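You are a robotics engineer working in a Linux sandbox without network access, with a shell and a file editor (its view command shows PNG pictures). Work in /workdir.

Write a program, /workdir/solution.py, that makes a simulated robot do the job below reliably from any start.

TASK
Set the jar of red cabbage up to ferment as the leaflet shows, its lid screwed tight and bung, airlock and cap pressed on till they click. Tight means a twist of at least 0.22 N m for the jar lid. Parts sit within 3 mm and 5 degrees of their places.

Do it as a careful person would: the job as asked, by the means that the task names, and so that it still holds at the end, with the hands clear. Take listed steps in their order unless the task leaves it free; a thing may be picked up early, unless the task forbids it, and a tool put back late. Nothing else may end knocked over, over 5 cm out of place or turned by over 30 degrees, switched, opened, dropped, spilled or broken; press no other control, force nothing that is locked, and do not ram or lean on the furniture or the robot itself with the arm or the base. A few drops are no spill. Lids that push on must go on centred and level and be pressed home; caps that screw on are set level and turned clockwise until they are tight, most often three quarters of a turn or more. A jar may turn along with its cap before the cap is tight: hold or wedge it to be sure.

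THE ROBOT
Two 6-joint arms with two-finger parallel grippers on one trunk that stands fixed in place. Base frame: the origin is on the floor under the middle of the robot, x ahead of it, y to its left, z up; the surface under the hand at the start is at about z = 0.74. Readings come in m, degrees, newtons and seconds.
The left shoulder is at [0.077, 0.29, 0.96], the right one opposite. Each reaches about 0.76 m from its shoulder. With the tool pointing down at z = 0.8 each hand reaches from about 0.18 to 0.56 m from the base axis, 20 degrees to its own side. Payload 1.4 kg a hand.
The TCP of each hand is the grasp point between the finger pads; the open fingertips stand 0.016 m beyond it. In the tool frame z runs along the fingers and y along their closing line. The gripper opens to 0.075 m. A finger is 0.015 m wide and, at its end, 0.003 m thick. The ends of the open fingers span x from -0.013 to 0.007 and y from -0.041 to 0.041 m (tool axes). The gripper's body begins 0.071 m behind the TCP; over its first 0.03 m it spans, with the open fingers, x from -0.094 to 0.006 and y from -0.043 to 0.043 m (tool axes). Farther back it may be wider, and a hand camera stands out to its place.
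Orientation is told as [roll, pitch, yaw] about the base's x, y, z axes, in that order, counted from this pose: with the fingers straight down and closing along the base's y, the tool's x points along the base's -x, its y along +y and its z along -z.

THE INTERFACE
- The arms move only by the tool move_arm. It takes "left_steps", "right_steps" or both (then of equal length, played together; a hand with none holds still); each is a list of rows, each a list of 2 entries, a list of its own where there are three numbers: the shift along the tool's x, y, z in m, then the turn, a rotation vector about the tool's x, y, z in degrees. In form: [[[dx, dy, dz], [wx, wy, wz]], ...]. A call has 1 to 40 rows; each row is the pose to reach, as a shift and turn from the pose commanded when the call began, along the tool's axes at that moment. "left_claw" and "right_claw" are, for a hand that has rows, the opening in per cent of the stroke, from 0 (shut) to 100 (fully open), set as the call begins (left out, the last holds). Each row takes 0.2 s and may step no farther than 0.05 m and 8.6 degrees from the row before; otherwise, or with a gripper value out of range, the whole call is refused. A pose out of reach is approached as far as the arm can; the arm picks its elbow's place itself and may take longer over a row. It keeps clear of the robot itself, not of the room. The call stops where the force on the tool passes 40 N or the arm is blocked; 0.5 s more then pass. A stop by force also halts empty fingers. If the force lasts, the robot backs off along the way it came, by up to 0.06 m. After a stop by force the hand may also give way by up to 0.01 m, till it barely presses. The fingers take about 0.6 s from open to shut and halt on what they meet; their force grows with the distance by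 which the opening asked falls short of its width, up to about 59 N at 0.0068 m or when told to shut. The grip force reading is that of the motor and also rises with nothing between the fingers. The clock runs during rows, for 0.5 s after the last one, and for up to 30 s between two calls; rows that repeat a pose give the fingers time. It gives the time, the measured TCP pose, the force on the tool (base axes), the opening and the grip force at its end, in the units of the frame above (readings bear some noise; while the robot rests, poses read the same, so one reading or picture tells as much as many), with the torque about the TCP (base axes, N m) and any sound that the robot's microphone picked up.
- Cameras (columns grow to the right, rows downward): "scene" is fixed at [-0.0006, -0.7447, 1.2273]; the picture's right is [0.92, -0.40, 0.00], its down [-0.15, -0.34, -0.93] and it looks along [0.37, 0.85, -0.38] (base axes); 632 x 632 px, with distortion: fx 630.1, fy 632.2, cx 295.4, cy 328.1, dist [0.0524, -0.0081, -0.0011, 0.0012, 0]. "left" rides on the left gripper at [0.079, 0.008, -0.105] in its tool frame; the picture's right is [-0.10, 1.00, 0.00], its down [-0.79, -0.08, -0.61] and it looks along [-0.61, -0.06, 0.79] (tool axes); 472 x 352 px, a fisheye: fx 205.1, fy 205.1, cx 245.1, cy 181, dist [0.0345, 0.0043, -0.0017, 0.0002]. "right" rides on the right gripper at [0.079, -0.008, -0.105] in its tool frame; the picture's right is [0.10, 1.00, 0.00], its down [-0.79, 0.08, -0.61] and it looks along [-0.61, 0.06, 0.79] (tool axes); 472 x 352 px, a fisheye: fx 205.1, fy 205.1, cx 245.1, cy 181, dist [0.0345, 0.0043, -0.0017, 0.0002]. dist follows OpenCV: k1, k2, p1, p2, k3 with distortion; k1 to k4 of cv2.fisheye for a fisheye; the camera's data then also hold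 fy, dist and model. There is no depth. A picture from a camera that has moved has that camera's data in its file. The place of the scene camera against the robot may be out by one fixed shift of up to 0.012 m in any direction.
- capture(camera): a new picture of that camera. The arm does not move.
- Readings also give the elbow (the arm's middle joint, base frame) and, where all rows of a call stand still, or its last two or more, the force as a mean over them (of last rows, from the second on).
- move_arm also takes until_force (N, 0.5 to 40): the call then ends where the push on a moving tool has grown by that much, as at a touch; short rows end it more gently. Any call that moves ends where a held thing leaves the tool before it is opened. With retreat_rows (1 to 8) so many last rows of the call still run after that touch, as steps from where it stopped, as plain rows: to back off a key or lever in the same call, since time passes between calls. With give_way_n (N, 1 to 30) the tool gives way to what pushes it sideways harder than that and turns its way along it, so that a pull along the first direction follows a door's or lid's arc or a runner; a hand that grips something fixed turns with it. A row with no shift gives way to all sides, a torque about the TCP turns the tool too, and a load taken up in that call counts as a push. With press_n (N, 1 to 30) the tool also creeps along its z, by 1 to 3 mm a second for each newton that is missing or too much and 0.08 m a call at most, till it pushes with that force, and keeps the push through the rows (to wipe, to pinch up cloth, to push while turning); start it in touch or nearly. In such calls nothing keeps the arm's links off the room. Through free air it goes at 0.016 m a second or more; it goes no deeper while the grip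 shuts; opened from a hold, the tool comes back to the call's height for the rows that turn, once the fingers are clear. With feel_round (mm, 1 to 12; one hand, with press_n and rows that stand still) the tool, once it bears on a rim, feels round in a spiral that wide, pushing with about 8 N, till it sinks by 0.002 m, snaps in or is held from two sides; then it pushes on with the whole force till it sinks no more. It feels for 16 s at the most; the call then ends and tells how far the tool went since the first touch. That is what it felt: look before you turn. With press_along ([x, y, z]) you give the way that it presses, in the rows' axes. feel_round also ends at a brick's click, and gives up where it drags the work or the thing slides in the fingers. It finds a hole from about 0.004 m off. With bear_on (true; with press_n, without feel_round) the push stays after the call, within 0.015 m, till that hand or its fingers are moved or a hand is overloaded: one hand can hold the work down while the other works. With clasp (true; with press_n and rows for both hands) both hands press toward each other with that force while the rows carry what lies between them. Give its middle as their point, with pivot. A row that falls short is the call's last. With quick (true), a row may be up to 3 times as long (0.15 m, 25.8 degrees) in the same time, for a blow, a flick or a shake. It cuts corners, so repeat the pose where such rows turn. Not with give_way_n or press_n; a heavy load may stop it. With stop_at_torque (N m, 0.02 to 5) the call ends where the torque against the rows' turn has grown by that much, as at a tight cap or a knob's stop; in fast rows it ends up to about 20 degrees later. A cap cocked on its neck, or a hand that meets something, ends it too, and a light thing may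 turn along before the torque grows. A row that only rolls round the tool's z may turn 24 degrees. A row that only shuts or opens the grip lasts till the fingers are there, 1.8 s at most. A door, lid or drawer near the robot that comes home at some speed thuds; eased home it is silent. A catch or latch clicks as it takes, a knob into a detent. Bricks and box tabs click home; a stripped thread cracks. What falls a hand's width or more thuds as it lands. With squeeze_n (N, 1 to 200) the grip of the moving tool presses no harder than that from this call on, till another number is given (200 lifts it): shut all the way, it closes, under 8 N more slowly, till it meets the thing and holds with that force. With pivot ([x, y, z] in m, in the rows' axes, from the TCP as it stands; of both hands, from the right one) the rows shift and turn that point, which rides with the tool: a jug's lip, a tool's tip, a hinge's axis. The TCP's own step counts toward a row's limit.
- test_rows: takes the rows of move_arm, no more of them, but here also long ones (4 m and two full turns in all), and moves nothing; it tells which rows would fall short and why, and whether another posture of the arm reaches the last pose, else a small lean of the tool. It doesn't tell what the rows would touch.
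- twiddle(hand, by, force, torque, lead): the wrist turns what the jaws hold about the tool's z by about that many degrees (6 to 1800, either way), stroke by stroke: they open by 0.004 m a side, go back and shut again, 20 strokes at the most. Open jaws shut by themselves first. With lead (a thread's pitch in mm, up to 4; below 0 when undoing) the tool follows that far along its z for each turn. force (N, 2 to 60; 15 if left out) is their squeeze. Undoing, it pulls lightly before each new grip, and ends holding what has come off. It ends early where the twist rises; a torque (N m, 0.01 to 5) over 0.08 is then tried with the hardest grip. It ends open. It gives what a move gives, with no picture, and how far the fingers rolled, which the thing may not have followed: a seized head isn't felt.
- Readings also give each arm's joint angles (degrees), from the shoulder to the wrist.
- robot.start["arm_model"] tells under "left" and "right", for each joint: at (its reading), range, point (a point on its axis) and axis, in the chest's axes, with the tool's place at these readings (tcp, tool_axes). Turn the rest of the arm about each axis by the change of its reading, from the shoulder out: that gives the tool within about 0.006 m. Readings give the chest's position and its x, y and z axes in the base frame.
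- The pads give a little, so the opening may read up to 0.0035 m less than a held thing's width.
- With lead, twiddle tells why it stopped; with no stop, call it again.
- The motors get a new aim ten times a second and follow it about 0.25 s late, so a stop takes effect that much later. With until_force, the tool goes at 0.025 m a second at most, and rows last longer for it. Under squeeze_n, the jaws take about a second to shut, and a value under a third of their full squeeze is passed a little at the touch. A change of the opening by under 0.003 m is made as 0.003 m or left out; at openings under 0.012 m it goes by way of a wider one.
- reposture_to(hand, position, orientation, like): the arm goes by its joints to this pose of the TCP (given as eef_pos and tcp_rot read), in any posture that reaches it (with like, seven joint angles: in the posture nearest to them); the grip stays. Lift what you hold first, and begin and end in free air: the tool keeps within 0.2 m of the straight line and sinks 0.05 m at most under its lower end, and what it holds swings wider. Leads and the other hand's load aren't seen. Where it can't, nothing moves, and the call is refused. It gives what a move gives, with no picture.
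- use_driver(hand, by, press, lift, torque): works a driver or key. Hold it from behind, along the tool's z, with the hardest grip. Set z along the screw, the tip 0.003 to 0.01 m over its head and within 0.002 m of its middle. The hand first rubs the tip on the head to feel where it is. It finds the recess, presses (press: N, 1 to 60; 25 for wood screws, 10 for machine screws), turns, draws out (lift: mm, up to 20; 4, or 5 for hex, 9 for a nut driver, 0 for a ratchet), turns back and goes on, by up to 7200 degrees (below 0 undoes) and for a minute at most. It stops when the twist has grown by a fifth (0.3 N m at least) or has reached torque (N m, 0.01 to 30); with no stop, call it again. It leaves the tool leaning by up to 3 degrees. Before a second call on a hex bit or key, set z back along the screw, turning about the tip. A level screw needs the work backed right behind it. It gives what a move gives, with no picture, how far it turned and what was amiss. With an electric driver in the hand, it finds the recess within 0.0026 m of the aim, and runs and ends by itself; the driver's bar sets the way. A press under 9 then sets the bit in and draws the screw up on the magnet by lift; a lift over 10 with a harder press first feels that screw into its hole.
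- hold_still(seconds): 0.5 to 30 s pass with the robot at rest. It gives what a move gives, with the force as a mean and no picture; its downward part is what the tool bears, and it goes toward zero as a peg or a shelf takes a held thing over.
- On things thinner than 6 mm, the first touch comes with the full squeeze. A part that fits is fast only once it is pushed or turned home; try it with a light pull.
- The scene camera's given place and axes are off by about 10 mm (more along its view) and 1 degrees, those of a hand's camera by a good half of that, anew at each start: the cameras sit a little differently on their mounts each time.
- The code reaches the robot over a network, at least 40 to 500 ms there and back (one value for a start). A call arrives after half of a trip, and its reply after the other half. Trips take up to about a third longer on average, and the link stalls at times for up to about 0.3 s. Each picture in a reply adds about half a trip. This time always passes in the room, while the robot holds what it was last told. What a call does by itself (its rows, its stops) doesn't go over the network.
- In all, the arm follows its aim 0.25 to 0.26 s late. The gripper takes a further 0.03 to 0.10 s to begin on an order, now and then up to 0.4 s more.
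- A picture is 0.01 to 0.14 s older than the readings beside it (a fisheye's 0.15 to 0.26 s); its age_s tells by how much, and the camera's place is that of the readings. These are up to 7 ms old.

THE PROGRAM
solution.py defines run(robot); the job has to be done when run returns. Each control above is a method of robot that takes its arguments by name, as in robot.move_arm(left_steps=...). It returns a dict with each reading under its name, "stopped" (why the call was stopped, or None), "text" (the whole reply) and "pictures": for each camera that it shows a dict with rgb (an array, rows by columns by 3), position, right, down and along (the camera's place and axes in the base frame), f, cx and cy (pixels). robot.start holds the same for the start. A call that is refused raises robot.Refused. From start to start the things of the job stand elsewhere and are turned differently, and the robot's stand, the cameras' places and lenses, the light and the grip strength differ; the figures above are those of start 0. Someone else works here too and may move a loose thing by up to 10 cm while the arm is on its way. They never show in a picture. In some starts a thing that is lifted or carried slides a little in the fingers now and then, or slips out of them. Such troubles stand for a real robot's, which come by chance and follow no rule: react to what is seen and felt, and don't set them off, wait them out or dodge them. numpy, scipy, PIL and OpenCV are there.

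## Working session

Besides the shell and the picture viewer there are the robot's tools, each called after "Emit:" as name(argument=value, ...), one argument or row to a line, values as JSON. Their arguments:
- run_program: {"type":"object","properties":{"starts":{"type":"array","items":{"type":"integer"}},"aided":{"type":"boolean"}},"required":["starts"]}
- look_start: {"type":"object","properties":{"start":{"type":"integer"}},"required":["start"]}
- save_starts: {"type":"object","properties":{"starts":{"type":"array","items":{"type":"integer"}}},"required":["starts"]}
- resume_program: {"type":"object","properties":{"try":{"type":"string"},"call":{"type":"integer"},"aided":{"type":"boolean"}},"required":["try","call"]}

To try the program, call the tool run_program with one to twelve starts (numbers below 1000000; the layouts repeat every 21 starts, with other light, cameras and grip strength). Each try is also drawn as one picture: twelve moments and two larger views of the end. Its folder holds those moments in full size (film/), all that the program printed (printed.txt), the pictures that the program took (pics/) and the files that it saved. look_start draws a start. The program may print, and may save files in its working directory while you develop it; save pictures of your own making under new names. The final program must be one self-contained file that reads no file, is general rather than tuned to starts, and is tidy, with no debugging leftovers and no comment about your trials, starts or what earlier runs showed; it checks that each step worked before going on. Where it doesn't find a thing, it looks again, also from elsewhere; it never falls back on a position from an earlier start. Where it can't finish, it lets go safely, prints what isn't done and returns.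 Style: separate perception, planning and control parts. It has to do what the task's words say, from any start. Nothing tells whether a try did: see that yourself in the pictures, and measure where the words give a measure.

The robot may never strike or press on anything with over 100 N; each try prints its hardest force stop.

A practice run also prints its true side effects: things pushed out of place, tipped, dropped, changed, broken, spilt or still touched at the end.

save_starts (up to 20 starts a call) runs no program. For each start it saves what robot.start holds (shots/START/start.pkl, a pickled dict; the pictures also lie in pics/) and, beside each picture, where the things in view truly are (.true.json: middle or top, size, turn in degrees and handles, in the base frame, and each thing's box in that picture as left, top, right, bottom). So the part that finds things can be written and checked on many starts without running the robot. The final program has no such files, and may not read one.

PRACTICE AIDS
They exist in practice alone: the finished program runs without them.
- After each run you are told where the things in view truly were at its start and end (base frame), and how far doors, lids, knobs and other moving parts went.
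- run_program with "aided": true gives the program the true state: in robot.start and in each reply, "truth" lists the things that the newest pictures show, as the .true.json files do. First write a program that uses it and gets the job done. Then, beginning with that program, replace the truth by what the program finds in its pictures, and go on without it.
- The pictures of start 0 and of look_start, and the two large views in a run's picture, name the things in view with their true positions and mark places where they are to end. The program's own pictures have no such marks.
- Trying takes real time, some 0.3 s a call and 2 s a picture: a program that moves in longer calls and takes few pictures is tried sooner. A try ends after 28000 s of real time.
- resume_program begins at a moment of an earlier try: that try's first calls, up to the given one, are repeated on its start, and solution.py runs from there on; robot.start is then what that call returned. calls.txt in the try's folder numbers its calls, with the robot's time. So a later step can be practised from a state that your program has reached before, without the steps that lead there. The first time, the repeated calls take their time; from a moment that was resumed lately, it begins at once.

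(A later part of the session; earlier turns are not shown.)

```bash
cd /workdir; awk '/===== airlock$/{f=1} /===== airlock true/{f=0} f{print}' runs/036_start97/trace.txt | cut -c1-175 | grep -v "capture\|seen" | grep -v "^#.* n3 d" | head -75
```

```text
===== airlock
-- grasp airlock left
#315 t502 move r n28 d[ 455.8 -244.7 -252.5]  -> p[ 224.2 -495.3 1060.4] F[ 0.4 -0.8  0.7] M[-0.03, 0.01, 0.0] w34.0 g0  
#316 t506 move l n18 d[-188.  -150.5  353.4] {'left_claw': 58.67} -> p[ 489.6 -184.3  826.3] F[-1.4  2.5 -0.2] M[0.01, -0.05, 0.03] w44.0 g0  
#318 t508 move l n5 d[23.7 -3.4 25.2]  -> p[ 492.  -190.2  792.5] F[-1.5  2.1  0.2] M[0.02, -0.01, 0.0] w44.0 g0  
#320 t509 move l n4 d[12.8 -1.6 10.3]  -> p[ 492.7 -192.2  775.9] F[-1.7  2.6  0.4] M[-0.01, 0.01, 0.03] w44.0 g0  
#324 t515 move l n7 d[-42.7   2.4 -32.2]  -> p[ 491.7 -191.1  825.4] F[ 0.5 -0.3 -0.8] M[0.0, 0.0, -0.02] w32.7 g22  
   slid [-2.4  0.  -1.8] 2.0000000000000018
   held airlock true[ 130. -235.   66.] tilt90 est[ 131.  -238.2   70.2] tilt88.2 err[ 1.  -3.2  4.2] inhand [ 1.4 -0.1  4.5] sd [4.9 1.7 4.7]
-- bring airlock
#326 t521 move l n24 d[  11.6  167.2 -361.2]  -> p[ 318.3   90.6 1047.5] F[ 0.6 -0.7  0.2] M[0.0, 0.04, 0.01] w32.7 g22  
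   held airlock true[-56.  41. 292.] tilt4 est[-56.4  40.7 291.1] tilt1.0 err[-0.4 -0.3 -0.9] inhand [ 2.2 -0.3  3.2] sd [4.7 1.7 4.4]
#328 t523 move l n6 d[-10.7 -63.   50.3]  -> p[ 373.1   50.9 1003.6] F[-1.4  0.1 -0.7] M[0.04, 0.0, 0.01] w32.7 g22  
#329 t530 move r n29 d[438.2 348.3 -48. ] {'right_claw': 100.0} -> p[210.2  62.9 993.6] F[0.3 0.1 0. ] M[0.02, 0.01, 0.02] w75.1 g0  
   held airlock true[  0.   4. 248.] tilt3 est[  0.5   4.4 249.8] tilt3.3 err[0.5 0.4 1.8] inhand [ 3.3 -0.6 -0.1] sd [0.9 1.5 1. ]
-- enter airlock
#332 t532 move l n4 d[-9.4  1.7 17.5]  -> p[371.8  47.1 986. ] F[-0.1  0.   0.5] M[-0.02, 0.0, 0.06] w32.7 g22  
   held airlock true[ -2.  -2. 231.] tilt1 est[ -1.   -1.6 231.5] tilt0.5 err[1.  0.4 0.5] inhand [ 3.1 -0.7  0.1] sd [0.7 1.4 0.8]
   held airlock true[  0.   0. 230.] tilt1 est[  1.    0.2 231.9] tilt0.6 err[1.  0.2 1.9] inhand [ 3.1 -0.9  0.2] sd [0.7 1.4 0.7]
   held airlock true[  0.  -1. 231.] tilt2 est[  0.8  -0.4 231.6] tilt0.4 err[0.8 0.6 0.6] inhand [ 3.  -1.   0.3] sd [0.6 1.4 0.6]
   held airlock true[ -2.  -1. 230.] tilt2 est[ -0.6  -0.3 231.5] tilt0.3 err[1.4 0.7 1.5] inhand [ 3.  -1.1  0.3] sd [0.6 1.3 0.6]
#352 t549 move l n6 d[-8.3  0.1  8.8]  -> p[371.2  47.2 981.2] F[0.5 3.2 6. ] M[0.16, -0.02, 0.03] w32.7 g22  
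   held airlock true[ -2.  -1. 227.] tilt3 est[ -0.7   0.  227.8] tilt1.3 err[1.3 1.  0.8] inhand [ 2.9 -1.2  0.2] sd [0.6 1.3 0.6]
#359 t556 move l n4 d[17.6 -0.7 -8.4]  -> p[372.   46.8 981.8] F[-1.8  0.6  0.4] M[-0.02, 0.0, 0.01] w32.7 g22  
   held airlock true[ -2.  -2. 227.] tilt3 est[  0.1  -1.1 228. ] tilt1.8 err[2.1 0.9 1. ] inhand [ 2.8 -1.3  0.2] sd [0.6 1.3 0.6]
   held airlock true[ -2.  -1. 229.] tilt3 est[ -0.   -0.8 230. ] tilt0.5 err[2.  0.2 1. ] inhand [ 2.7 -1.3  0.3] sd [0.7 1.3 0.8]
   held airlock true[ -2.  -2. 229.] tilt3 est[ -0.4  -1.4 230.3] tilt0.6 err[1.6 0.6 1.3] inhand [ 2.7 -1.4  0.3] sd [0.6 1.3 0.7]
#369 t563 move l n6 d[-7.7  0.3  8.5]  -> p[371.4  44.5 981.1] F[0.8 3.9 7.1] M[0.17, -0.02, 0.02] w32.7 g22  
   held airlock true[ -2.  -3. 227.] tilt4 est[ -0.1  -2.2 227.7] tilt0.8 err[1.9 0.8 0.7] inhand [ 2.6 -1.4  0.2] sd [0.6 1.3 0.6]
#376 t569 move l n4 d[17.5 -0.2 -8.5]  -> p[371.6  43.2 981.9] F[2.  0.8 3.3] M[0.04, -0.01, 0.02] w32.7 g22  
   held airlock true[ -2.  -5. 227.] tilt4 est[  0.3  -4.1 228.1] tilt1.3 err[2.3 0.9 1.1] inhand [ 2.7 -1.5  0.2] sd [0.6 1.2 0.6]
   held airlock true[ -5.  -2. 230.] tilt4 est[ -2.2  -0.9 230.9] tilt0.5 err[2.8 1.1 0.9] inhand [ 2.7 -1.6  0.4] sd [0.8 1.3 0.8]
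#387 t579 move l n6 d[-8.6 -0.2  7.7]  -> p[369.1  46.5 981.2] F[0.6 3.  6.2] M[0.15, -0.01, 0.0] w32.7 g22  
   held airlock true[ -4.  -1. 227.] tilt5 est[ -2.   -0.6 227.9] tilt1.4 err[2.  0.4 0.9] inhand [ 2.8 -1.6  0.3] sd [0.6 1.3 0.7]
#394 t586 move l n4 d[17.8  0.1 -8.6]  -> p[369.   45.2 982.1] F[1.2 0.2 1.2] M[-0.01, 0.0, 0.0] w32.7 g21  
   held airlock true[ -5.  -3. 227.] tilt5 est[ -2.   -2.4 228.2] tilt1.8 err[3.  0.6 1.2] inhand [ 2.7 -1.7  0.2] sd [0.6 1.2 0.7]
   held airlock true[  0.  -2. 230.] tilt5 est[  2.3  -0.8 230.9] tilt0.1 err[2.3 1.2 0.9] inhand [ 2.5 -1.8  0.3] sd [0.8 1.3 0.8]
   held airlock true[ -1.  -2. 230.] tilt5 est[  1.5  -1.2 230.6] tilt0.2 err[2.5 0.8 0.6] inhand [ 2.4 -1.8  0.3] sd [0.7 1.3 0.7]
#408 t598 move l n6 d[-7.8  0.1  8.5]  -> p[371.6  45.4 981. ] F[1.7 4.1 6.6] M[0.16, -0.02, 0.01] w32.7 g22  
   held airlock true[ -2.  -2. 227.] tilt5 est[  0.9  -1.5 227.6] tilt0.9 err[2.9 0.5 0.6] inhand [ 2.6 -1.8  0.3] sd [0.6 1.2 0.7]
#415 t605 move l n4 d[17.2  0.4 -8.2]  -> p[371.3  44.1 981.8] F[2.2 1.4 2.4] M[0.03, -0.04, 0.01] w32.7 g22  
   held airlock true[ -2.  -4. 227.] tilt5 est[  1.1  -3.1 227.9] tilt1.0 err[3.1 0.9 0.9] inhand [ 2.7 -2.   0.2] sd [0.6 1.2 0.6]
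   held airlock true[ -4.  -2. 230.] tilt6 est[ -0.6  -1.  231.2] tilt0.3 err[3.4 1.  1.2] inhand [ 2.7 -2.1  0.3] sd [0.7 1.3 0.8]
   held airlock true[ -3.   1. 231.] tilt6 est[  0.4   1.8 231.6] tilt0.3 err[3.4 0.8 0.6] inhand [ 2.7 -2.2  0.2] sd [0.6 1.2 0.7]
#426 t613 move l n6 d[-8.2 -0.4  8.7]  -> p[371.5  50.  980.5] F[-0.1  2.1  5.3] M[0.06, 0.01, 0.02] w32.7 g22  
   held airlock true[ -2.   2. 227.] tilt6 est[  1.1   2.6 227.7] tilt1.7 err[3.1 0.6 0.7] inhand [ 2.7 -2.2  0.2] sd [0.6 1.2 0.7]
#433 t620 move l n4 d[18.5  0.7 -9. ]  -> p[372.3  49.3 981.5] F[-0.6  0.4  0.1] M[-0.02, 0.01, -0.02] w32.7 g22  
   held airlock true[ -2.   1. 227.] tilt6 est[  2.1   1.5 227.8] tilt1.5 err[4.1 0.5 0.8] inhand [ 2.7 -2.3  0.1] sd [0.6 1.2 0.6]
   held airlock true[ -4.  -4. 230.] tilt7 est[ -0.7  -2.8 230.4] tilt0.5 err[3.3 1.2 0.4] inhand [ 2.6 -2.5  0.1] sd [0.7 1.3 0.9]
#444 t630 move l n6 d[-7.8 -0.2  8.1]  -> p[368.5  44.  981.2] F[1.3 3.3 6.5] M[0.13, 0.02, -0.01] w32.7 g22  
   held airlock true[ -5.  -4. 227.] tilt7 est[ -1.1  -3.  227.6] tilt1.0 err[3.9 1.  0.6] inhand [ 2.6 -2.6 -0. ] sd [0.6 1.2 0.7]
#451 t636 move l n4 d[17.   0.8 -7.8]  -> p[368.2  43.4 981.9] F[1.4 0.3 1. ] M[-0.02, 0.03, 0.0] w32.7 g22  
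   held airlock true[ -6.  -5. 227.] tilt7 est[ -1.2  -3.9 227.8] tilt1.5 err[4.8 1.1 0.8] inhand [ 2.7 -2.6 -0.1] sd [0.6 1.2 0.7]
   held airlock true[ -7.  -2. 229.] tilt6 est[ -2.4  -0.7 229.7] tilt0.2 err[4.6 1.3 0.7] inhand [ 2.7 -2.7 -0.1] sd [0.8 1.3 0.9]
   held airlock true[ -6.   0. 230.] tilt6 est[ -1.5   1.4 231. ] tilt0.4 err[4.5 1.4 1. ] inhand [ 2.6 -2.8 -0.1] sd [0.6 1.3 0.7]
#461 t643 move l n6 d[-8.1 -0.3  8.3]  -> p[368.4  49.9 980.5] F[0.8 2.  5.5] M[0.05, 0.03, 0.02] w32.7 g22  
   held airlock true[ -6.   1. 227.] tilt7 est[ -0.8   2.4 227.4] tilt1.4 err[5.2 1.4 0.4] inhand [ 2.7 -2.9 -0.2] sd [0.6 1.2 0.7]
#468 t650 move l n4 d[17.9  1.  -8.5]  -> p[368.6  48.8 981.6] F[0.1 0.7 1.8] M[0.07, -0.02, 0.0] w32.7 g22  
   held airlock true[ -5.   0. 227.] tilt7 est[ -0.6   1.3 228. ] tilt1.3 err[4.4 1.3 1. ] inhand [ 2.7 -2.9 -0.2] sd [0.6 1.2 0.7]
   held airlock true[ -2.  -1. 230.] tilt7 est[  2.4   0.5 230.7] tilt0.8 err[4.4 1.5 0.7] inhand [ 2.5 -3.  -0.2] sd [0.7 1.3 0.9]
   held airlock true[ -3.  -1. 231.] tilt8 est[  1.9  -0.  231.6] tilt0.2 err[4.9 1.  0.6] inhand [ 2.5 -3.  -0.2] sd [0.6 1.3 0.7]
#481 t660 move l n6 d[-8.8 -0.9  7.9]  -> p[370.6  47.5 980.5] F[0.  1.9 5. ] M[0.07, 0.03, -0.02] w32.7 g22  
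   held airlock true[ -4.  -1. 227.] tilt9 est[  1.4   0.5 227.4] tilt1.6 err[5.4 1.5 0.4] inhand [ 2.6 -3.1 -0.3] sd [0.6 1.3 0.7]
#488 t667 move l n4 d[17.7  1.4 -7.9]  -> p[370.4  46.6 981.2] F[0.4 0.2 1.7] M[-0.01, -0.02, -0.02] w32.7 g22  
   held airlock true[ -4.  -2. 227.] tilt9 est[  1.1  -1.  228.1] tilt1.7 err[5.1 1.  1.1] inhand [ 2.6 -3.1 -0.4] sd [0.5 1.2 0.7]
#492 t671 move l n6 d[ 27.5   2.1 -26.4]  -> p[ 371.3   46.8 1021.8] F[ 0.5 -0.  -0.9] M[-0.01, 0.01, -0.02] w32.7 g22  
-- put_down airlock
#493 t678 move l n33 d[-240.  -183.4   55. ]  -> p[572.6 115.1 801.7] F[ 0.3  0.3 -0.2] M[-0.01, 0.0, 0.02] w32.7 g21  
   slid [0.8 0.  0.6] 0.0
   held airlock true[190.  58.  55.] tilt88 est[185.3  60.7  55.7] tilt88.5 err[-4.7  2.7  0.7] inhand [ 3.5 -3.1  0.3] sd [1.5 1.2 1.7]
#495 t680 move l n5 d[23.9 -3.3 23.6]  -> p[572.8 115.9 768.5] F[-0.1 -0.2  0.4] M[0.04, -0.01, 0.04] w32.7 g22  
#497 t682 move l n2 d[0. 0. 0.] {'left_claw': 53.33} -> p[573. 114. 763.] F[-0.3  0.2  0.5] M[0.03, -0.01, 0.05] w39.7 g0  
#498 t684 move l n7 d[-38.5   4.8 -36. ]  -> p[573.6 113.7 813.1] F[ 1.5 -0.1 -0.9] M[0.04, 0.02, 0.03] w39.7 g0  
!! Fitting the airlock: the airlock doesn't go in.
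-- recover
```

```bash
cd /workdir && wc -l src/* && ls && ls dev
```

```text
    18 src/00_head.py
   227 src/10_geometry.py
   348 src/20_vision.py
   318 src/25_world.py
   140 src/28_survey.py
   413 src/30_planning.py
   200 src/40_control.py
   581 src/50_task.py
  2245 total
dev
pics
runs
shots
solution.py
src
start0
__pycache__
b_cab.py
bench.py
bias.py
build.py
cal1.py
cal2.py
cal3.py
cal4.py
cal_run.py
cam.py
drop.py
e1.py
e2.py
e3.py
e4.py
e5.py
e6.py
e7.py
e8.py
edgevar.py
ent.py
ent2.py
feat.py
fing.pkl
fing.py
fric.py
full.py
harness.py
ins.py
kin.py
kin0.py
lay.py
lead.py
leaf.py
mont.py
moves.py
ov.py
ovw.sh
rel.py
relook.py
replay.py
replay2.py
res.py
runs.txt
rz.py
shape.py
slides.py
sol.py
sph.py
stiff.py
stiff2.py
stk.py
t_cap.py
t_cov.py
t_free.py
t_plan.py
t_plan2.py
t_rest.py
t_survey.py
t_sv.py
t_top.py
t_way.py
tr.py
unused.py
v1.py
vis.py
x1.py
x_cap.py
x_flip.py
x_lay.py
zoom.py
```

```bash
cd /workdir && cat src/00_head.py src/10_geometry.py src/20_vision.py
```

```text
"""Set a jar of red cabbage up to ferment, as its leaflet shows.

Order: pressing grid, two weights, lid (screwed tight), bung, airlock, float, cap.

The file has five parts: geometry, perception, planning, control and the task.
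Lengths are in metres and angles in radians unless a name says otherwise.
"""
from collections import Counter, namedtuple
from contextlib import suppress
from functools import partial
from itertools import chain, product

import cv2
import numpy as np
from scipy.sparse.csgraph import dijkstra
from scipy.spatial import ConvexHull
from scipy.spatial.transform import Rotation

# =============================================================================
# Geometry: poses, the arms and the things of the job
# =============================================================================

MM = 0.001
DEG = np.pi / 180
UP = np.array([0.0, 0.0, 1.0])
TABLE_Z = 0.74

SIDES = ("left", "right")
MIRROR = {"left": 1, "right": -1}
ARM_BASE = {"left": np.array([0.06, 0.3, 0.96]), "right": np.array([0.06, -0.3, 0.96])}
JOINT_LOW = np.array([-148, -88, 2, -88, -88, -118]) * DEG
JOINT_HIGH = np.array([148, 118, 175, 88, 88, 118]) * DEG
STRAIGHT_ELBOW = 26 * DEG
SHOULDER_OFFSET = 0.02
UPPER_ARM = 0.264
FOREARM = np.array([0.245, 0.0, 0.06])
WRIST_DROP = 0.074
WRIST_TO_TCP = np.array([-0.044, 0.0, -0.1664])
LINK_WEIGHTS = 9.8 * np.array([1.4, 1.0, 0.45, 1.1])
FINGERS_DOWN = np.diag([-1.0, 1.0, -1.0])
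STROKE = 0.075
PARKED = {side: np.array([50 * MIRROR[side], -5, 90, 80, 0, 0]) * DEG for side in SIDES}

# Each round thing as it shows in a picture: a stack of cylinders (radius, bottom, top) over its origin.
SHAPES = {
    "jar": [(0.0565, 0.002, 0.011)],
    "cabbage": [(0.052, 0.011, 0.100)],
    "grid": [(0.040, 0.004, 0.0045), (0.0055, 0.0045, 0.043), (0.003, 0.043, 0.046)],
    "weight": [(0.0265, 0.0005, 0.016)],
    "lid": [(0.0518, 0.0, 0.0142), (0.023, 0.0142, 0.033)],
    "bung": [(0.009, 0.0, 0.014), (0.014, 0.014, 0.030)],
    "airlock": [(0.004, 0.0, 0.025), (0.017, 0.025, 0.0805)],
    "float": [(0.011, 0.0, 0.036)],
    "sunk float": [(0.011, 0.0, 0.036)],
    "cap": [(0.0207, 0.0, 0.016)],
    "stand": [(0.037, 0.0, 0.024)],
}


def axis_rotation(axis, angle):
    """Rotation about a coordinate axis. Like most helpers here it also takes arrays of its values."""
    i, j = (axis + 1) % 3, (axis + 2) % 3
    R = np.zeros(np.shape(angle) + (3, 3))
    R[..., axis, axis] = 1
    R[..., i, i] = R[..., j, j] = np.cos(angle)
    R[..., j, i], R[..., i, j] = np.sin(angle), -np.sin(angle)
    return R


rot_x, rot_y, rot_z = (partial(axis_rotation, axis) for axis in range(3))


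def rot(vector):
    return cv2.Rodrigues(np.asarray(vector, float))[0]


def rot_vector(R):
    return Rotation.from_matrix(R).as_rotvec()


def skew(v):
    return np.array([[0, -v[2], v[1]], [v[2], 0, -v[0]], [-v[1], v[0], 0]])


def length(v):
    return np.linalg.norm(v, axis=-1)


def unit(v):
    return v / (length(v)[..., None] + 1e-12)


def heading_of(v):
    return np.arctan2(v[..., 1], v[..., 0])


def angle_between(a, b):
    return np.arccos(np.clip((unit(a) * unit(b)).sum(-1), -1, 1))


def swing(a, b):
    """The smallest rotation that takes direction a to direction b."""
    return rot(unit(np.cross(a, b)) * angle_between(a, b))


def pose(R=np.eye(3), p=(0, 0, 0)):
    T = np.zeros(np.broadcast_shapes(np.shape(R)[:-2], np.shape(p)[:-1]) + (4, 4))
    T[..., :3, :3], T[..., :3, 3], T[..., 3, 3] = R, p, 1
    return T


def inverse(T):
    return pose(T[:3, :3].T, -T[:3, :3].T @ T[:3, 3])


def carry(T, points):
    return np.asarray(points) @ T[:3, :3].T + T[:3, 3]


def nudged(T, twist):
    """T shifted by twist[:3] and turned about its own origin by twist[3:], in its parent's axes."""
    return pose(rot(twist[3:]) @ T[..., :3, :3], T[..., :3, 3] + twist[:3])


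def shifted(T, shift):
    return pose(T[..., :3, :3], T[..., :3, 3] + shift)


def twist_between(A, B):
    return np.r_[B[:3, 3] - A[:3, 3], rot_vector(B[:3, :3] @ A[:3, :3].T)]


def hand_rotation(heading, tilt):
    """Fingers that close horizontally and point down, leaning by tilt towards the heading."""
    return rot_z(heading) @ rot_y(-tilt) @ FINGERS_DOWN


def outward(side, T):
    """The level direction from an arm's base to a pose."""
    return unit((T[:3, 3] - ARM_BASE[side]) * [1, 1, 0])


def other_side(side):
    return SIDES[side == "left"]


def arm_chain(side, q):
    """Tool pose, and a point on and the direction of each joint's axis."""
    R0 = rot_z(q[..., 0])
    R1 = R0 @ rot_y(q[..., 1])
    R2 = R1 @ rot_y(q[..., 2] - np.pi / 2)
    R3 = R2 @ rot_y(q[..., 3] - np.pi / 2)
    R4 = R3 @ rot_x(q[..., 4])
    R5 = R4 @ rot_z(q[..., 5])
    base = ARM_BASE[side] + np.zeros_like(R0[..., 0])
    shoulder = base + SHOULDER_OFFSET * R0[..., 0]
    elbow = shoulder + UPPER_ARM * R1[..., 2]
    wrist = elbow + R2 @ FOREARM
    hand = wrist - WRIST_DROP * R3[..., 2]
    points = np.stack([base, shoulder, elbow, wrist, hand, hand], -2)
    axes = np.stack([R0[..., 2], R0[..., 1], R0[..., 1], R0[..., 1], R3[..., 0], R4[..., 2]], -2)
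    return pose(R5 @ FINGERS_DOWN, hand + R5 @ WRIST_TO_TCP), points, axes


def jacobian(side, q):
    """How the tool is shifted and turned by each joint."""
    tool, points, axes = arm_chain(side, q)
    return np.c_[np.cross(axes, tool[:3, 3] - points), axes].T


def load_torques(side, q, point, force):
    """Joint torques with which a point of the tool exerts a force."""
    return jacobian(side, q).T @ np.r_[force, np.cross(forward(side, q)[:3, :3] @ point, force)]


def forward(side, q):
    return arm_chain(side, q)[0]


def solve_joints(side, T):
    """Joint angles for a tool pose, whatever their limits; for one too far off, the elbow is straight."""
    R = T[..., :3, :3] @ FINGERS_DOWN
    hand = T[..., :3, 3] - R @ WRIST_TO_TCP - ARM_BASE[side]
    heading = heading_of(hand)
    M = rot_z(-heading) @ R
    pitch = np.arctan2(M[..., 0, 2], M[..., 2, 2])
    x = length(hand[..., :2]) - SHOULDER_OFFSET + WRIST_DROP * np.sin(pitch)
    z = hand[..., 2] + WRIST_DROP * np.cos(pitch)
    forearm = length(FOREARM)
    cosine = np.clip((x * x + z * z - UPPER_ARM ** 2 - forearm ** 2) / (2 * UPPER_ARM * forearm), -1, 1)
    bend = np.arccos(cosine)
    shoulder = np.arctan2(x, z) - np.arctan2(forearm * np.sin(bend), UPPER_ARM + forearm * cosine)
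    elbow = bend + np.arctan2(FOREARM[2], FOREARM[0])
    return np.stack([heading, shoulder, elbow, pitch + np.pi - shoulder - elbow,
                     np.arcsin(np.clip(-M[..., 1, 2], -1, 1)), np.arctan2(M[..., 1, 0], M[..., 1, 1])], -1)


def joint_room(q):
    """How far the joints are from their nearest limit; a nearly straight elbow counts as a limit."""
    return np.minimum(np.minimum(q - JOINT_LOW, JOINT_HIGH - q).min(-1), (q[..., 2] - STRAIGHT_ELBOW) / 2)


def gravity_torques(side, q):
    """Rough torque of the arm's own weight about each joint (N m)."""
    tool, points, axes = arm_chain(side, q)
    centres = np.concatenate([(points[..., 1:4, :] + points[..., 2:5, :]) / 2,
                              points[..., 4:5, :] + 0.055 * tool[..., None, :3, 2]], -2)
    torques = np.zeros(np.shape(q))
    for j in range(1, 5):
        arm = LINK_WEIGHTS[j - 1:] @ (centres[..., j - 1:, :] - points[..., j:j + 1, :])
        torques[..., j] = arm[..., 0] * axes[..., j, 1] - arm[..., 1] * axes[..., j, 0]
    return torques


def height_of(kind):
    return SHAPES[kind][-1][2]


def radius_of(kind):
    return max(radius for radius, _, _ in SHAPES[kind])


def middle_of(kind, T):
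    return T[:3, 3] + T[:3, 2] * height_of(kind) / 2


def is_upright(T):
    return T[2, 2] > 0.8


def is_lying(T):
    return abs(T[2, 2]) < 0.8


def standing(xy, z=TABLE_Z):
    return pose(p=(xy[0], xy[1], z))


def lying(kind, xy, yaw, lean=0.0):
    """A thing on its side on the table, its middle over xy, its top end towards yaw and raised by lean."""
    R = rot_z(yaw) @ rot_y(np.pi / 2 - lean)
    height = max(radius * np.cos(lean) - z * np.sin(lean) for radius, *ends in SHAPES[kind] for z in ends)
    return pose(R, np.r_[xy[:2] - R[:2, 2] * height_of(kind) / 2, TABLE_Z + height])


# =============================================================================
# Perception: pictures, outlines and the map
# =============================================================================

# Hue (degrees), its tolerance and the range of saturation, with the table's colour taken as white.
COLOURS = {
    "jar": (182, 30, 0.12, 9), "cabbage": (-42, 38, 0.08, 9), "grid": (-100, 28, 0.03, 0.125),
    "weight": (-110, 13, 0.19, 9), "lid": (182, 25, 0.17, 9), "bung": (53, 10, 0.38, 9),
    "airlock": (-120, 28, 0.07, 0.45), "float": (80, 12, 0.28, 9), "cap": (26, 14, 0.33, 9),
    "stand": (62, 14, 0.11, 0.33), "paper": (-100, 40, 0.03, 0.13), "sunk float": (112, 32, 0.04, 0.25),
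}
OPAQUE = ("grid", "weight", "lid", "bung", "float", "cap")

Edges = namedtuple("Edges", "points pixels normals")


class View:
    """One picture of a hand's camera with its fisheye lens, split into colour channels."""

    def __init__(self, picture):
        self.rgb = picture["rgb"]
        self.focal = np.array([picture["f"], picture["fy"]])
        self.centre = np.array([picture["cx"], picture["cy"]])
        self.lens = np.r_[picture["dist"][3::-1], 1]
        axes = np.array([picture["right"], picture["down"], picture["along"]]).T
        self.given_pose = pose(Rotation.from_matrix(axes).as_matrix(), picture["position"])
        self.pose = self.given_pose

    def balance(self, white):
        colour = (self.rgb / white).astype(np.float32)
        r, g, b = np.moveaxis(colour, 2, 0)
        warm, yellow = (r - g) / 2, (r + g - 2 * b) * 0.2887
        self.linear = colour ** 2.2
        self.light = (r + g + b) / 3
        self.saturation = np.hypot(warm, yellow) / (self.light + 0.02)
        self.hue = np.degrees(np.arctan2(yellow, warm))
        self.robot = (self.light < 0.33) & (self.saturation < 0.2)
        self.hand = cv2.dilate(cv2.erode(self.robot.astype(np.uint8), np.ones((3, 3))), np.ones((7, 7))) > 0
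        self.table = (self.saturation < 0.04) & (self.light > 0.55)
        self.masks = {}

    def table_colour(self):
        """Median colour of the bright pixels where the table should be; None if little shows."""
        x, y = np.meshgrid(np.arange(0.25, 0.65, 0.01), np.arange(-0.4, 0.5, 0.01))
        pixels = self.project(np.c_[x.ravel(), y.ravel(), np.full(x.size, TABLE_Z)])
        colours = self.sample(self.rgb, pixels).astype(float)
        warm = (colours[:, 0] > 1.02 * colours[:, 2]) & (colours.min(1) > 0.68 * colours.max(1))
        colours = colours[warm & (colours[:, 2] > 75)]
        if len(colours) < 60:
            return None
        light = colours.sum(1)
        return np.median(colours[light > 0.7 * np.percentile(light, 85)], 0)

    def mask(self, kind):
        if kind not in self.masks:
            hue, tolerance, low, high = COLOURS[kind]
            darkest = 0.7 if kind in ("grid", "paper") else 0.15
            self.masks[kind] = ((np.abs((self.hue - hue + 180) % 360 - 180) < tolerance)
                                & (self.saturation > low) & (self.saturation < high)
                                & (self.light > darkest))
        return self.masks[kind]

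    def pixels_of(self, X):
        """Pixels of points given in the camera's axes."""
        aside = np.hypot(X[..., 0], X[..., 1]) + 1e-12
        angle = np.arctan2(aside, X[..., 2])
        scale = angle * np.polyval(self.lens, angle * angle) / aside
        return X[..., :2] * scale[..., None] * self.focal + self.centre

    def rays_of(self, pixels):
        """Unit rays in the camera's axes."""
        pixels = np.asarray(pixels, float)
        flat = (pixels - self.centre) / self.focal
        for _ in range(6):
            angle = length(flat)[..., None]
            rays = np.concatenate([unit(flat) * np.sin(angle), np.cos(angle)], -1)
            flat = flat + 0.9 * (pixels - self.pixels_of(rays)) / self.focal
        return rays

    def project(self, points):
        return self.pixels_of(carry(inverse(self.pose), points))

    def on_plane(self, pixels, z):
        rays = self.rays_of(pixels) @ self.pose[:3, :3].T
        reach = (z - self.pose[2, 3]) / np.minimum(rays[..., 2:], -1e-3)
        return self.pose[:3, 3] + rays * reach

    @staticmethod
    def sample(image, pixels):
        """Interpolated values of an image; zero outside it."""
        if image.dtype == bool:
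            image = image.astype(np.float32)
        flat = np.clip(pixels.reshape(-1, 2), -9, 9999).astype(np.float32)
        padded = np.resize(flat, (-(-max(len(flat), 1) // 256), 256, 2))
        values = cv2.remap(image, padded, None, cv2.INTER_LINEAR)
        values = values.reshape(-1, *image.shape[2:])[:len(flat)]
        return values.reshape(*pixels.shape[:-1], *image.shape[2:])


def ray_depths(shape, origin, rays):
    """Distance along each ray to a stack of cylinders, in the stack's axes; infinite for a miss."""
    depth = np.full(len(rays), np.inf)
    a = rays[:, 0] ** 2 + rays[:, 1] ** 2 + 1e-12
    b = rays[:, :2] @ origin[:2]
    rise = np.where(np.abs(rays[:, 2]) < 1e-9, 1e-9, rays[:, 2])
    for radius, bottom, top in shape:
        gap = b * b - a * (origin[:2] @ origin[:2] - radius ** 2)
        root = np.sqrt(np.maximum(gap, 0))
        ends = np.sort([(bottom - origin[2]) / rise, (top - origin[2]) / rise], 0)
        enter, leave = np.maximum((-b - root) / a, ends[0]), np.minimum((root - b) / a, ends[1])
        depth = np.minimum(depth, np.where((gap > 0) & (leave > np.maximum(enter, 0)), enter, np.inf))
    return depth


def rim_points(radius, z, count):
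    a = np.arange(count) * 2 * np.pi / count
    points = np.c_[radius * np.cos(a), radius * np.sin(a), np.full(count, z)]
    return points, np.c_[-np.sin(a), np.cos(a), np.zeros(count)]


def outline(view, shape, T):
    """Points on the silhouette of a shape at pose T in the camera: own axes, pixels, outward normals."""
    eye = inverse(T)[:3, 3]
    distance, aside = np.linalg.norm(eye), np.hypot(eye[0], eye[1])
    density = view.focal[0] / distance / 1.5
    parts = []
    for radius, bottom, top in shape:
        count = int(np.clip(2 * np.pi * radius * density, 12, 140))
        parts += [rim_points(radius, z, count) for z in (bottom, top)]
        if aside > radius:
            count = int(np.clip((top - bottom) * density * aside / distance, 1, 40))
            heights = bottom + (top - bottom) * (np.arange(count) + 0.5) / count
            for a in np.arctan2(eye[1], eye[0]) + np.array([-1, 1]) * np.arccos(radius / aside):
                points = np.outer(heights, UP) + radius * np.array([np.cos(a), np.sin(a), 0])
                parts.append((points, np.tile(UP, (count, 1))))
    points, tangents = (np.vstack(column) for column in zip(*parts))
    pixels = view.pixels_of(carry(T, points))
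    normals = unit(view.pixels_of(carry(T, points + 1e-4 * tangents)) - pixels) @ [[0, -1], [1, 0]]
    beside = view.rays_of(np.vstack([pixels + 0.3 * normals, pixels - 0.3 * normals])) @ T[:3, :3]
    ahead, behind = np.isfinite(ray_depths(shape, eye, beside)).reshape(2, -1)
    normals[ahead] *= -1
    keep = ahead != behind
    return points[keep], pixels[keep], normals[keep]


def search_lines(pixels, normals, reach):
    offsets = np.arange(-reach - 3, reach + 3.01, 0.5)
    return offsets, pixels[:, None] + normals[:, None] * offsets[:, None]


def slopes_of(profiles):
    slopes = np.zeros_like(profiles)
    slopes[:, 2:-2] = profiles[:, 4:] + profiles[:, 3:-1] - profiles[:, 1:-3] - profiles[:, :-4]
    return slopes


def between(inside, outside):
    """The places on each search line that have an inside shortly before and an outside shortly after them."""
    return np.pad(inside[:, :-12] & outside[:, 12:] & outside[:, 10:-2], ((0, 0), (6, 6)))


def peaks_of(slopes):
    return np.pad((slopes[:, 1:-1] >= slopes[:, 2:]) & (slopes[:, 1:-1] >= slopes[:, :-2]), ((0, 0), (1, 1)))


def best_edges(points, pixels, normals, offsets, slopes, merits):
    """The best peak of slope on each search line that has one; merits weigh the places."""
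    scores = slopes * merits * peaks_of(slopes) * (1 - 0.5 * np.abs(offsets) / offsets[-1])
    best, near = scores.argmax(1).clip(3, len(offsets) - 4), np.arange(-3, 4)
    peak = np.take_along_axis(slopes, best[:, None] + near, 1)
    peak = np.maximum(peak - 0.6 * peak[:, 3:4], 0)
    offset, found = offsets[best] + 0.5 * (peak @ near) / (peak.sum(1) + 1e-9), scores.max(1) > 0
    return Edges(points[found], (pixels + normals * offset[:, None])[found], normals[found])


def edge_profiles(view, kind, lines, colours):
    """Along each line of pixels, a value that rises where a thing ends, and which pixels are the thing's."""
    if kind == "airlock":
        warmth = np.log((colours[..., 0] + 0.01) / (colours[..., 2] + 0.01))
        step = warmth - np.median(warmth[:, -4:], 1, keepdims=True)
        return 0.4 * np.clip(step, -0.45, 0.1), (step < -0.2) & (warmth < -0.25)
    if kind == "cabbage":
        red, blue = (np.log((colours[..., channel] + 0.01) / (colours[..., 1] + 0.01)) for channel in (0, 2))
        return -0.3 * np.tanh((red - 0.2) / 0.1), (red > 0.2) & (blue > -0.05)
    own = view.sample(view.mask(kind), lines) > 0.5
    if kind == "sunk float":
        return 0.4 * np.log((colours[..., 2] + 0.01) / (colours[..., 1] + 0.01)), own
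    if kind == "grid" or not own.any():
        return -0.6 * colours[..., 2], own
    deep = own[:, :-4] & own[:, 4:]
    tint = unit(np.median(unit(colours[:, :-4][deep] if deep.any() else colours[own]), 0))
    return np.linalg.norm(colours - (colours @ tint)[..., None] * tint, axis=2), own


class EdgeSearch:
    """Search lines across the silhouette of a thing expected at pose T in the camera; screens may hide some.

    counts tells how many lines are in sight, and on how many the thing's own colour ends.
    By contrast, an opaque thing is also measured where a sheen or a like background hides its colour.
    """

    def __init__(self, view, kind, T, reach, screens=(), by_contrast=False):
        points, pixels, normals = outline(view, SHAPES[kind], T)
        shown = (view.sample(view.light, pixels + 3 * normals) > 0.05) & (view.sample(view.hand, pixels) < 0.5)
        distances = length(carry(T, points))
        for shape, other, behind in screens:
            rays = view.rays_of(pixels[shown] + normals[shown]) @ other[:3, :3]
            shown[shown] = ray_depths(shape, inverse(other)[:3, 3], rays) > distances[shown] + behind
        self.expected = Edges(points[shown], pixels[shown], normals[shown])
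        self.offsets, lines = search_lines(pixels[shown], normals[shown], reach)
        colours = view.sample(view.linear, lines)
        profiles, own = edge_profiles(view, kind, lines, colours)
        free = (view.sample(view.robot, lines) < 0.3) & (view.sample(view.light, lines) > 0.1)
        self.slopes, ends = slopes_of(profiles), between(own, free & ~own)
        self.merits = ends & (self.slopes > 0.08)
        self.strengths = 1.0 * self.merits
        self.counts = (shown.sum(), (self.merits & peaks_of(self.slopes)).any(1).sum())
        if by_contrast and kind in OPAQUE:
            self.slopes = length(slopes_of(colours))
            contrasts = between(free, free) * self.slopes / (length(colours) + 0.02)
            self.merits = (contrasts > 0.2) * (1 + ends)
            self.strengths = np.minimum(contrasts / 0.6, 1) * (0.8 + 0.2 * ends)

    def edges(self):
        return best_edges(*self.expected, self.offsets, self.slopes, self.merits)

    def support(self, moves):
        """The share of the outline that lies on an edge for each row of moves along the search lines."""
        peaks = self.strengths * peaks_of(self.slopes)
        nearness = np.exp(-(self.offsets - self.offsets[:, None]) ** 2 / 2)
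        marks = (peaks[:, None] * nearness).max(2)
        columns = np.round(2 * (moves - self.offsets[0])).astype(int).clip(0, len(self.offsets) - 1)
        return marks[np.arange(len(marks)), columns].sum(1) / max(len(marks), 1)


def edge_slopes(view, edges, T):
    """How far each edge moves along its normal for a nudge of the pose T, in the camera's axes."""
    X = carry(T, edges.points)
    moved = view.pixels_of(X[None] + 1e-6 * np.eye(3)[:, None]) - view.pixels_of(X)
    gradient = (moved * edges.normals).sum(2).T / 1e-6
    return np.c_[gradient, np.cross(X - T[:3, 3], gradient)]


def edge_misfit(view, edges, T):
    return ((view.pixels_of(carry(T, edges.points)) - edges.pixels) * edges.normals).sum(1)


def edge_information(view, edges, T, tolerance, slack=0.15, give=0.0):
    """Normal equations of the edges for a nudge of the pose T, in the camera's axes.

    The outline as a whole may be shifted by about slack pixels, and swollen, tapered or stretched by give more.
    """
    misfit, slopes = edge_misfit(view, edges, T), edge_slopes(view, edges, T)
    heights = edges.points[:, 2] - edges.points[:, 2].mean()
    J = np.c_[slopes, edges.normals, np.ones(len(misfit)), heights / (heights.std() + 2 * MM),
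              np.abs(slopes[:, :3] @ T[:3, 2]) / length(slopes[:, :3])]
    weights = 1 / (1 + (misfit / tolerance) ** 2) ** 2 / max(tolerance, 0.6) ** 2
    H, g = J.T * weights @ J, J.T * weights @ misfit
    gain = np.linalg.solve(H[6:, 6:] + np.diag((slack + give * np.array([0, 0, 1, 0.5, 0.5])) ** -2.0), H[6:, :6]).T
    return H[:6, :6] - gain @ H[6:, :6], g[:6] - gain @ g[6:]


def finger_outline(opening):
    """The outer and inner edge of each finger as the hand's camera sees them, with the side that is free."""
    z_outer, z_inner = np.linspace(13, -44, 40), np.linspace(16, -20, 20)
    thickness = np.interp(-z_outer, np.arange(-16, 49, 8), [2.4, 3.6, 5, 6.2, 8.1, 11.6, 14.8, 18, 21.2])
    flare = np.interp(-z_inner, np.arange(-16, 25, 10), [-5.3, -14.9, -22.4, -28.5, -37.3])
    half = opening / 2 / MM
    for side in (-1, 1):
        yield np.c_[7 + 0.0091 * (16 - z_outer), side * (half + thickness), z_outer] * MM, side
        x, z = np.r_[np.linspace(3, -5.3, 6)[:-1], flare], np.r_[np.full(5, 16), z_inner]
        yield np.c_[x, np.full(25, side * (half + 0.4)), z] * MM, -side


def calibrate_mount(views, opening, given):
    """True pose of a hand's camera in the tool, from where its pictures show the fingers."""
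    tool, total = inverse(given), np.zeros(6)
    prior = np.diag(1 / np.repeat([5 * MM, 0.35 * DEG], 3) ** 2)
    for reach in (16, 12, 8, 5, 3, 2, 2):
        sightings = []
        for view in views:
            parts = []
            for points, side in finger_outline(opening):
                pixels = view.pixels_of(carry(tool, points))
                normals = unit(np.gradient(pixels, axis=0)) @ [[0, -1], [1, 0]]
                normals *= np.sign(normals[:, :1]) * side
                offsets, lines = search_lines(pixels, normals, reach)
                light = view.sample(view.linear, lines).mean(2)
                slopes = slopes_of(light)
                merits = between(light < 0.09, light > 0.15) & (slopes > 0.05)
                parts.append(best_edges(points, pixels, normals, offsets, slopes, merits))
            if any(len(part.points) for part in parts):
                sightings.append((view, Edges(*(np.vstack(column) for column in zip(*parts)))))
        for _ in range(3):
            H, g = prior.copy(), prior @ total
            for view, edges in sightings:
                information, pull = edge_information(view, edges, tool, reach / 2.5)
                H, g = H + information, g + pull
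            total = total - np.linalg.solve(H, g)
            tool = nudged(inverse(given), total)
    return inverse(tool)


def silhouette(view, kind, T):
    """Filled outline of a thing at the base pose T, as a mask of the picture."""
    image = np.zeros(view.light.shape, np.uint8)
    for radius, bottom, top in SHAPES[kind]:
        points = np.vstack([rim_points(radius, z, 20)[0] for z in (bottom, top)])
        pixels = np.clip(view.project(carry(T, points)), -999, 1999)
        cv2.fillConvexPoly(image, cv2.convexHull((pixels * 8).astype(np.int32)), 1, shift=3)
    return image > 0


Blob = namedtuple("Blob", "pixel place size region")


def find_blobs(view, kind, smallest=0.5, largest=1.4, toppled=False):
    """Patches of a thing's colour that lie on the table and have about its size, standing or toppled."""
    mask = view.mask(kind).astype(np.uint8)
    if kind in ("grid", "airlock", "cabbage"):
        mask = cv2.morphologyEx(mask, cv2.MORPH_CLOSE, np.ones((3, 3), np.uint8))
    if kind in ("grid", "airlock", "stand"):
        mask = cv2.morphologyEx(mask, cv2.MORPH_OPEN, np.ones((3, 3), np.uint8))
    blobs = []
    for contour in cv2.findContours(mask, cv2.RETR_EXTERNAL, cv2.CHAIN_APPROX_NONE)[0]:
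        moments = cv2.moments(contour)
        if moments["m00"] < 15:
            continue
        pixel = np.array([moments["m10"], moments["m01"]]) / moments["m00"]
        place = view.on_plane(pixel, TABLE_Z + blob_height(kind))
        if not (0.05 < place[0] < 0.95 and abs(place[1]) < 0.75):
            continue
        region = cv2.drawContours(np.zeros_like(mask), [contour], 0, 1, -1)
        poses = [lying(kind, place, yaw) for yaw in (0, 1.6)] if toppled or kind == "airlock" else [standing(place)]
        size = region.sum() / max(np.mean([silhouette(view, kind, T).sum() for T in poses]), 1)
        if not smallest < size < largest:
            continue
        near, far = (cv2.dilate(region, np.ones((n, n), np.uint8)) > 0 for n in (7, 11))
        if view.table[far & ~near].mean() > (0.25 if kind == "cabbage" else 0.4):
            blobs.append(Blob(pixel, place, size, region > 0))
    return blobs


def blob_height(kind):
    """Height over the table of the point that the middle of a thing's patch shows."""
    return {"airlock": 0.017, "grid": 0.004, "cabbage": 0.055}.get(kind, height_of(kind) / 2)
```

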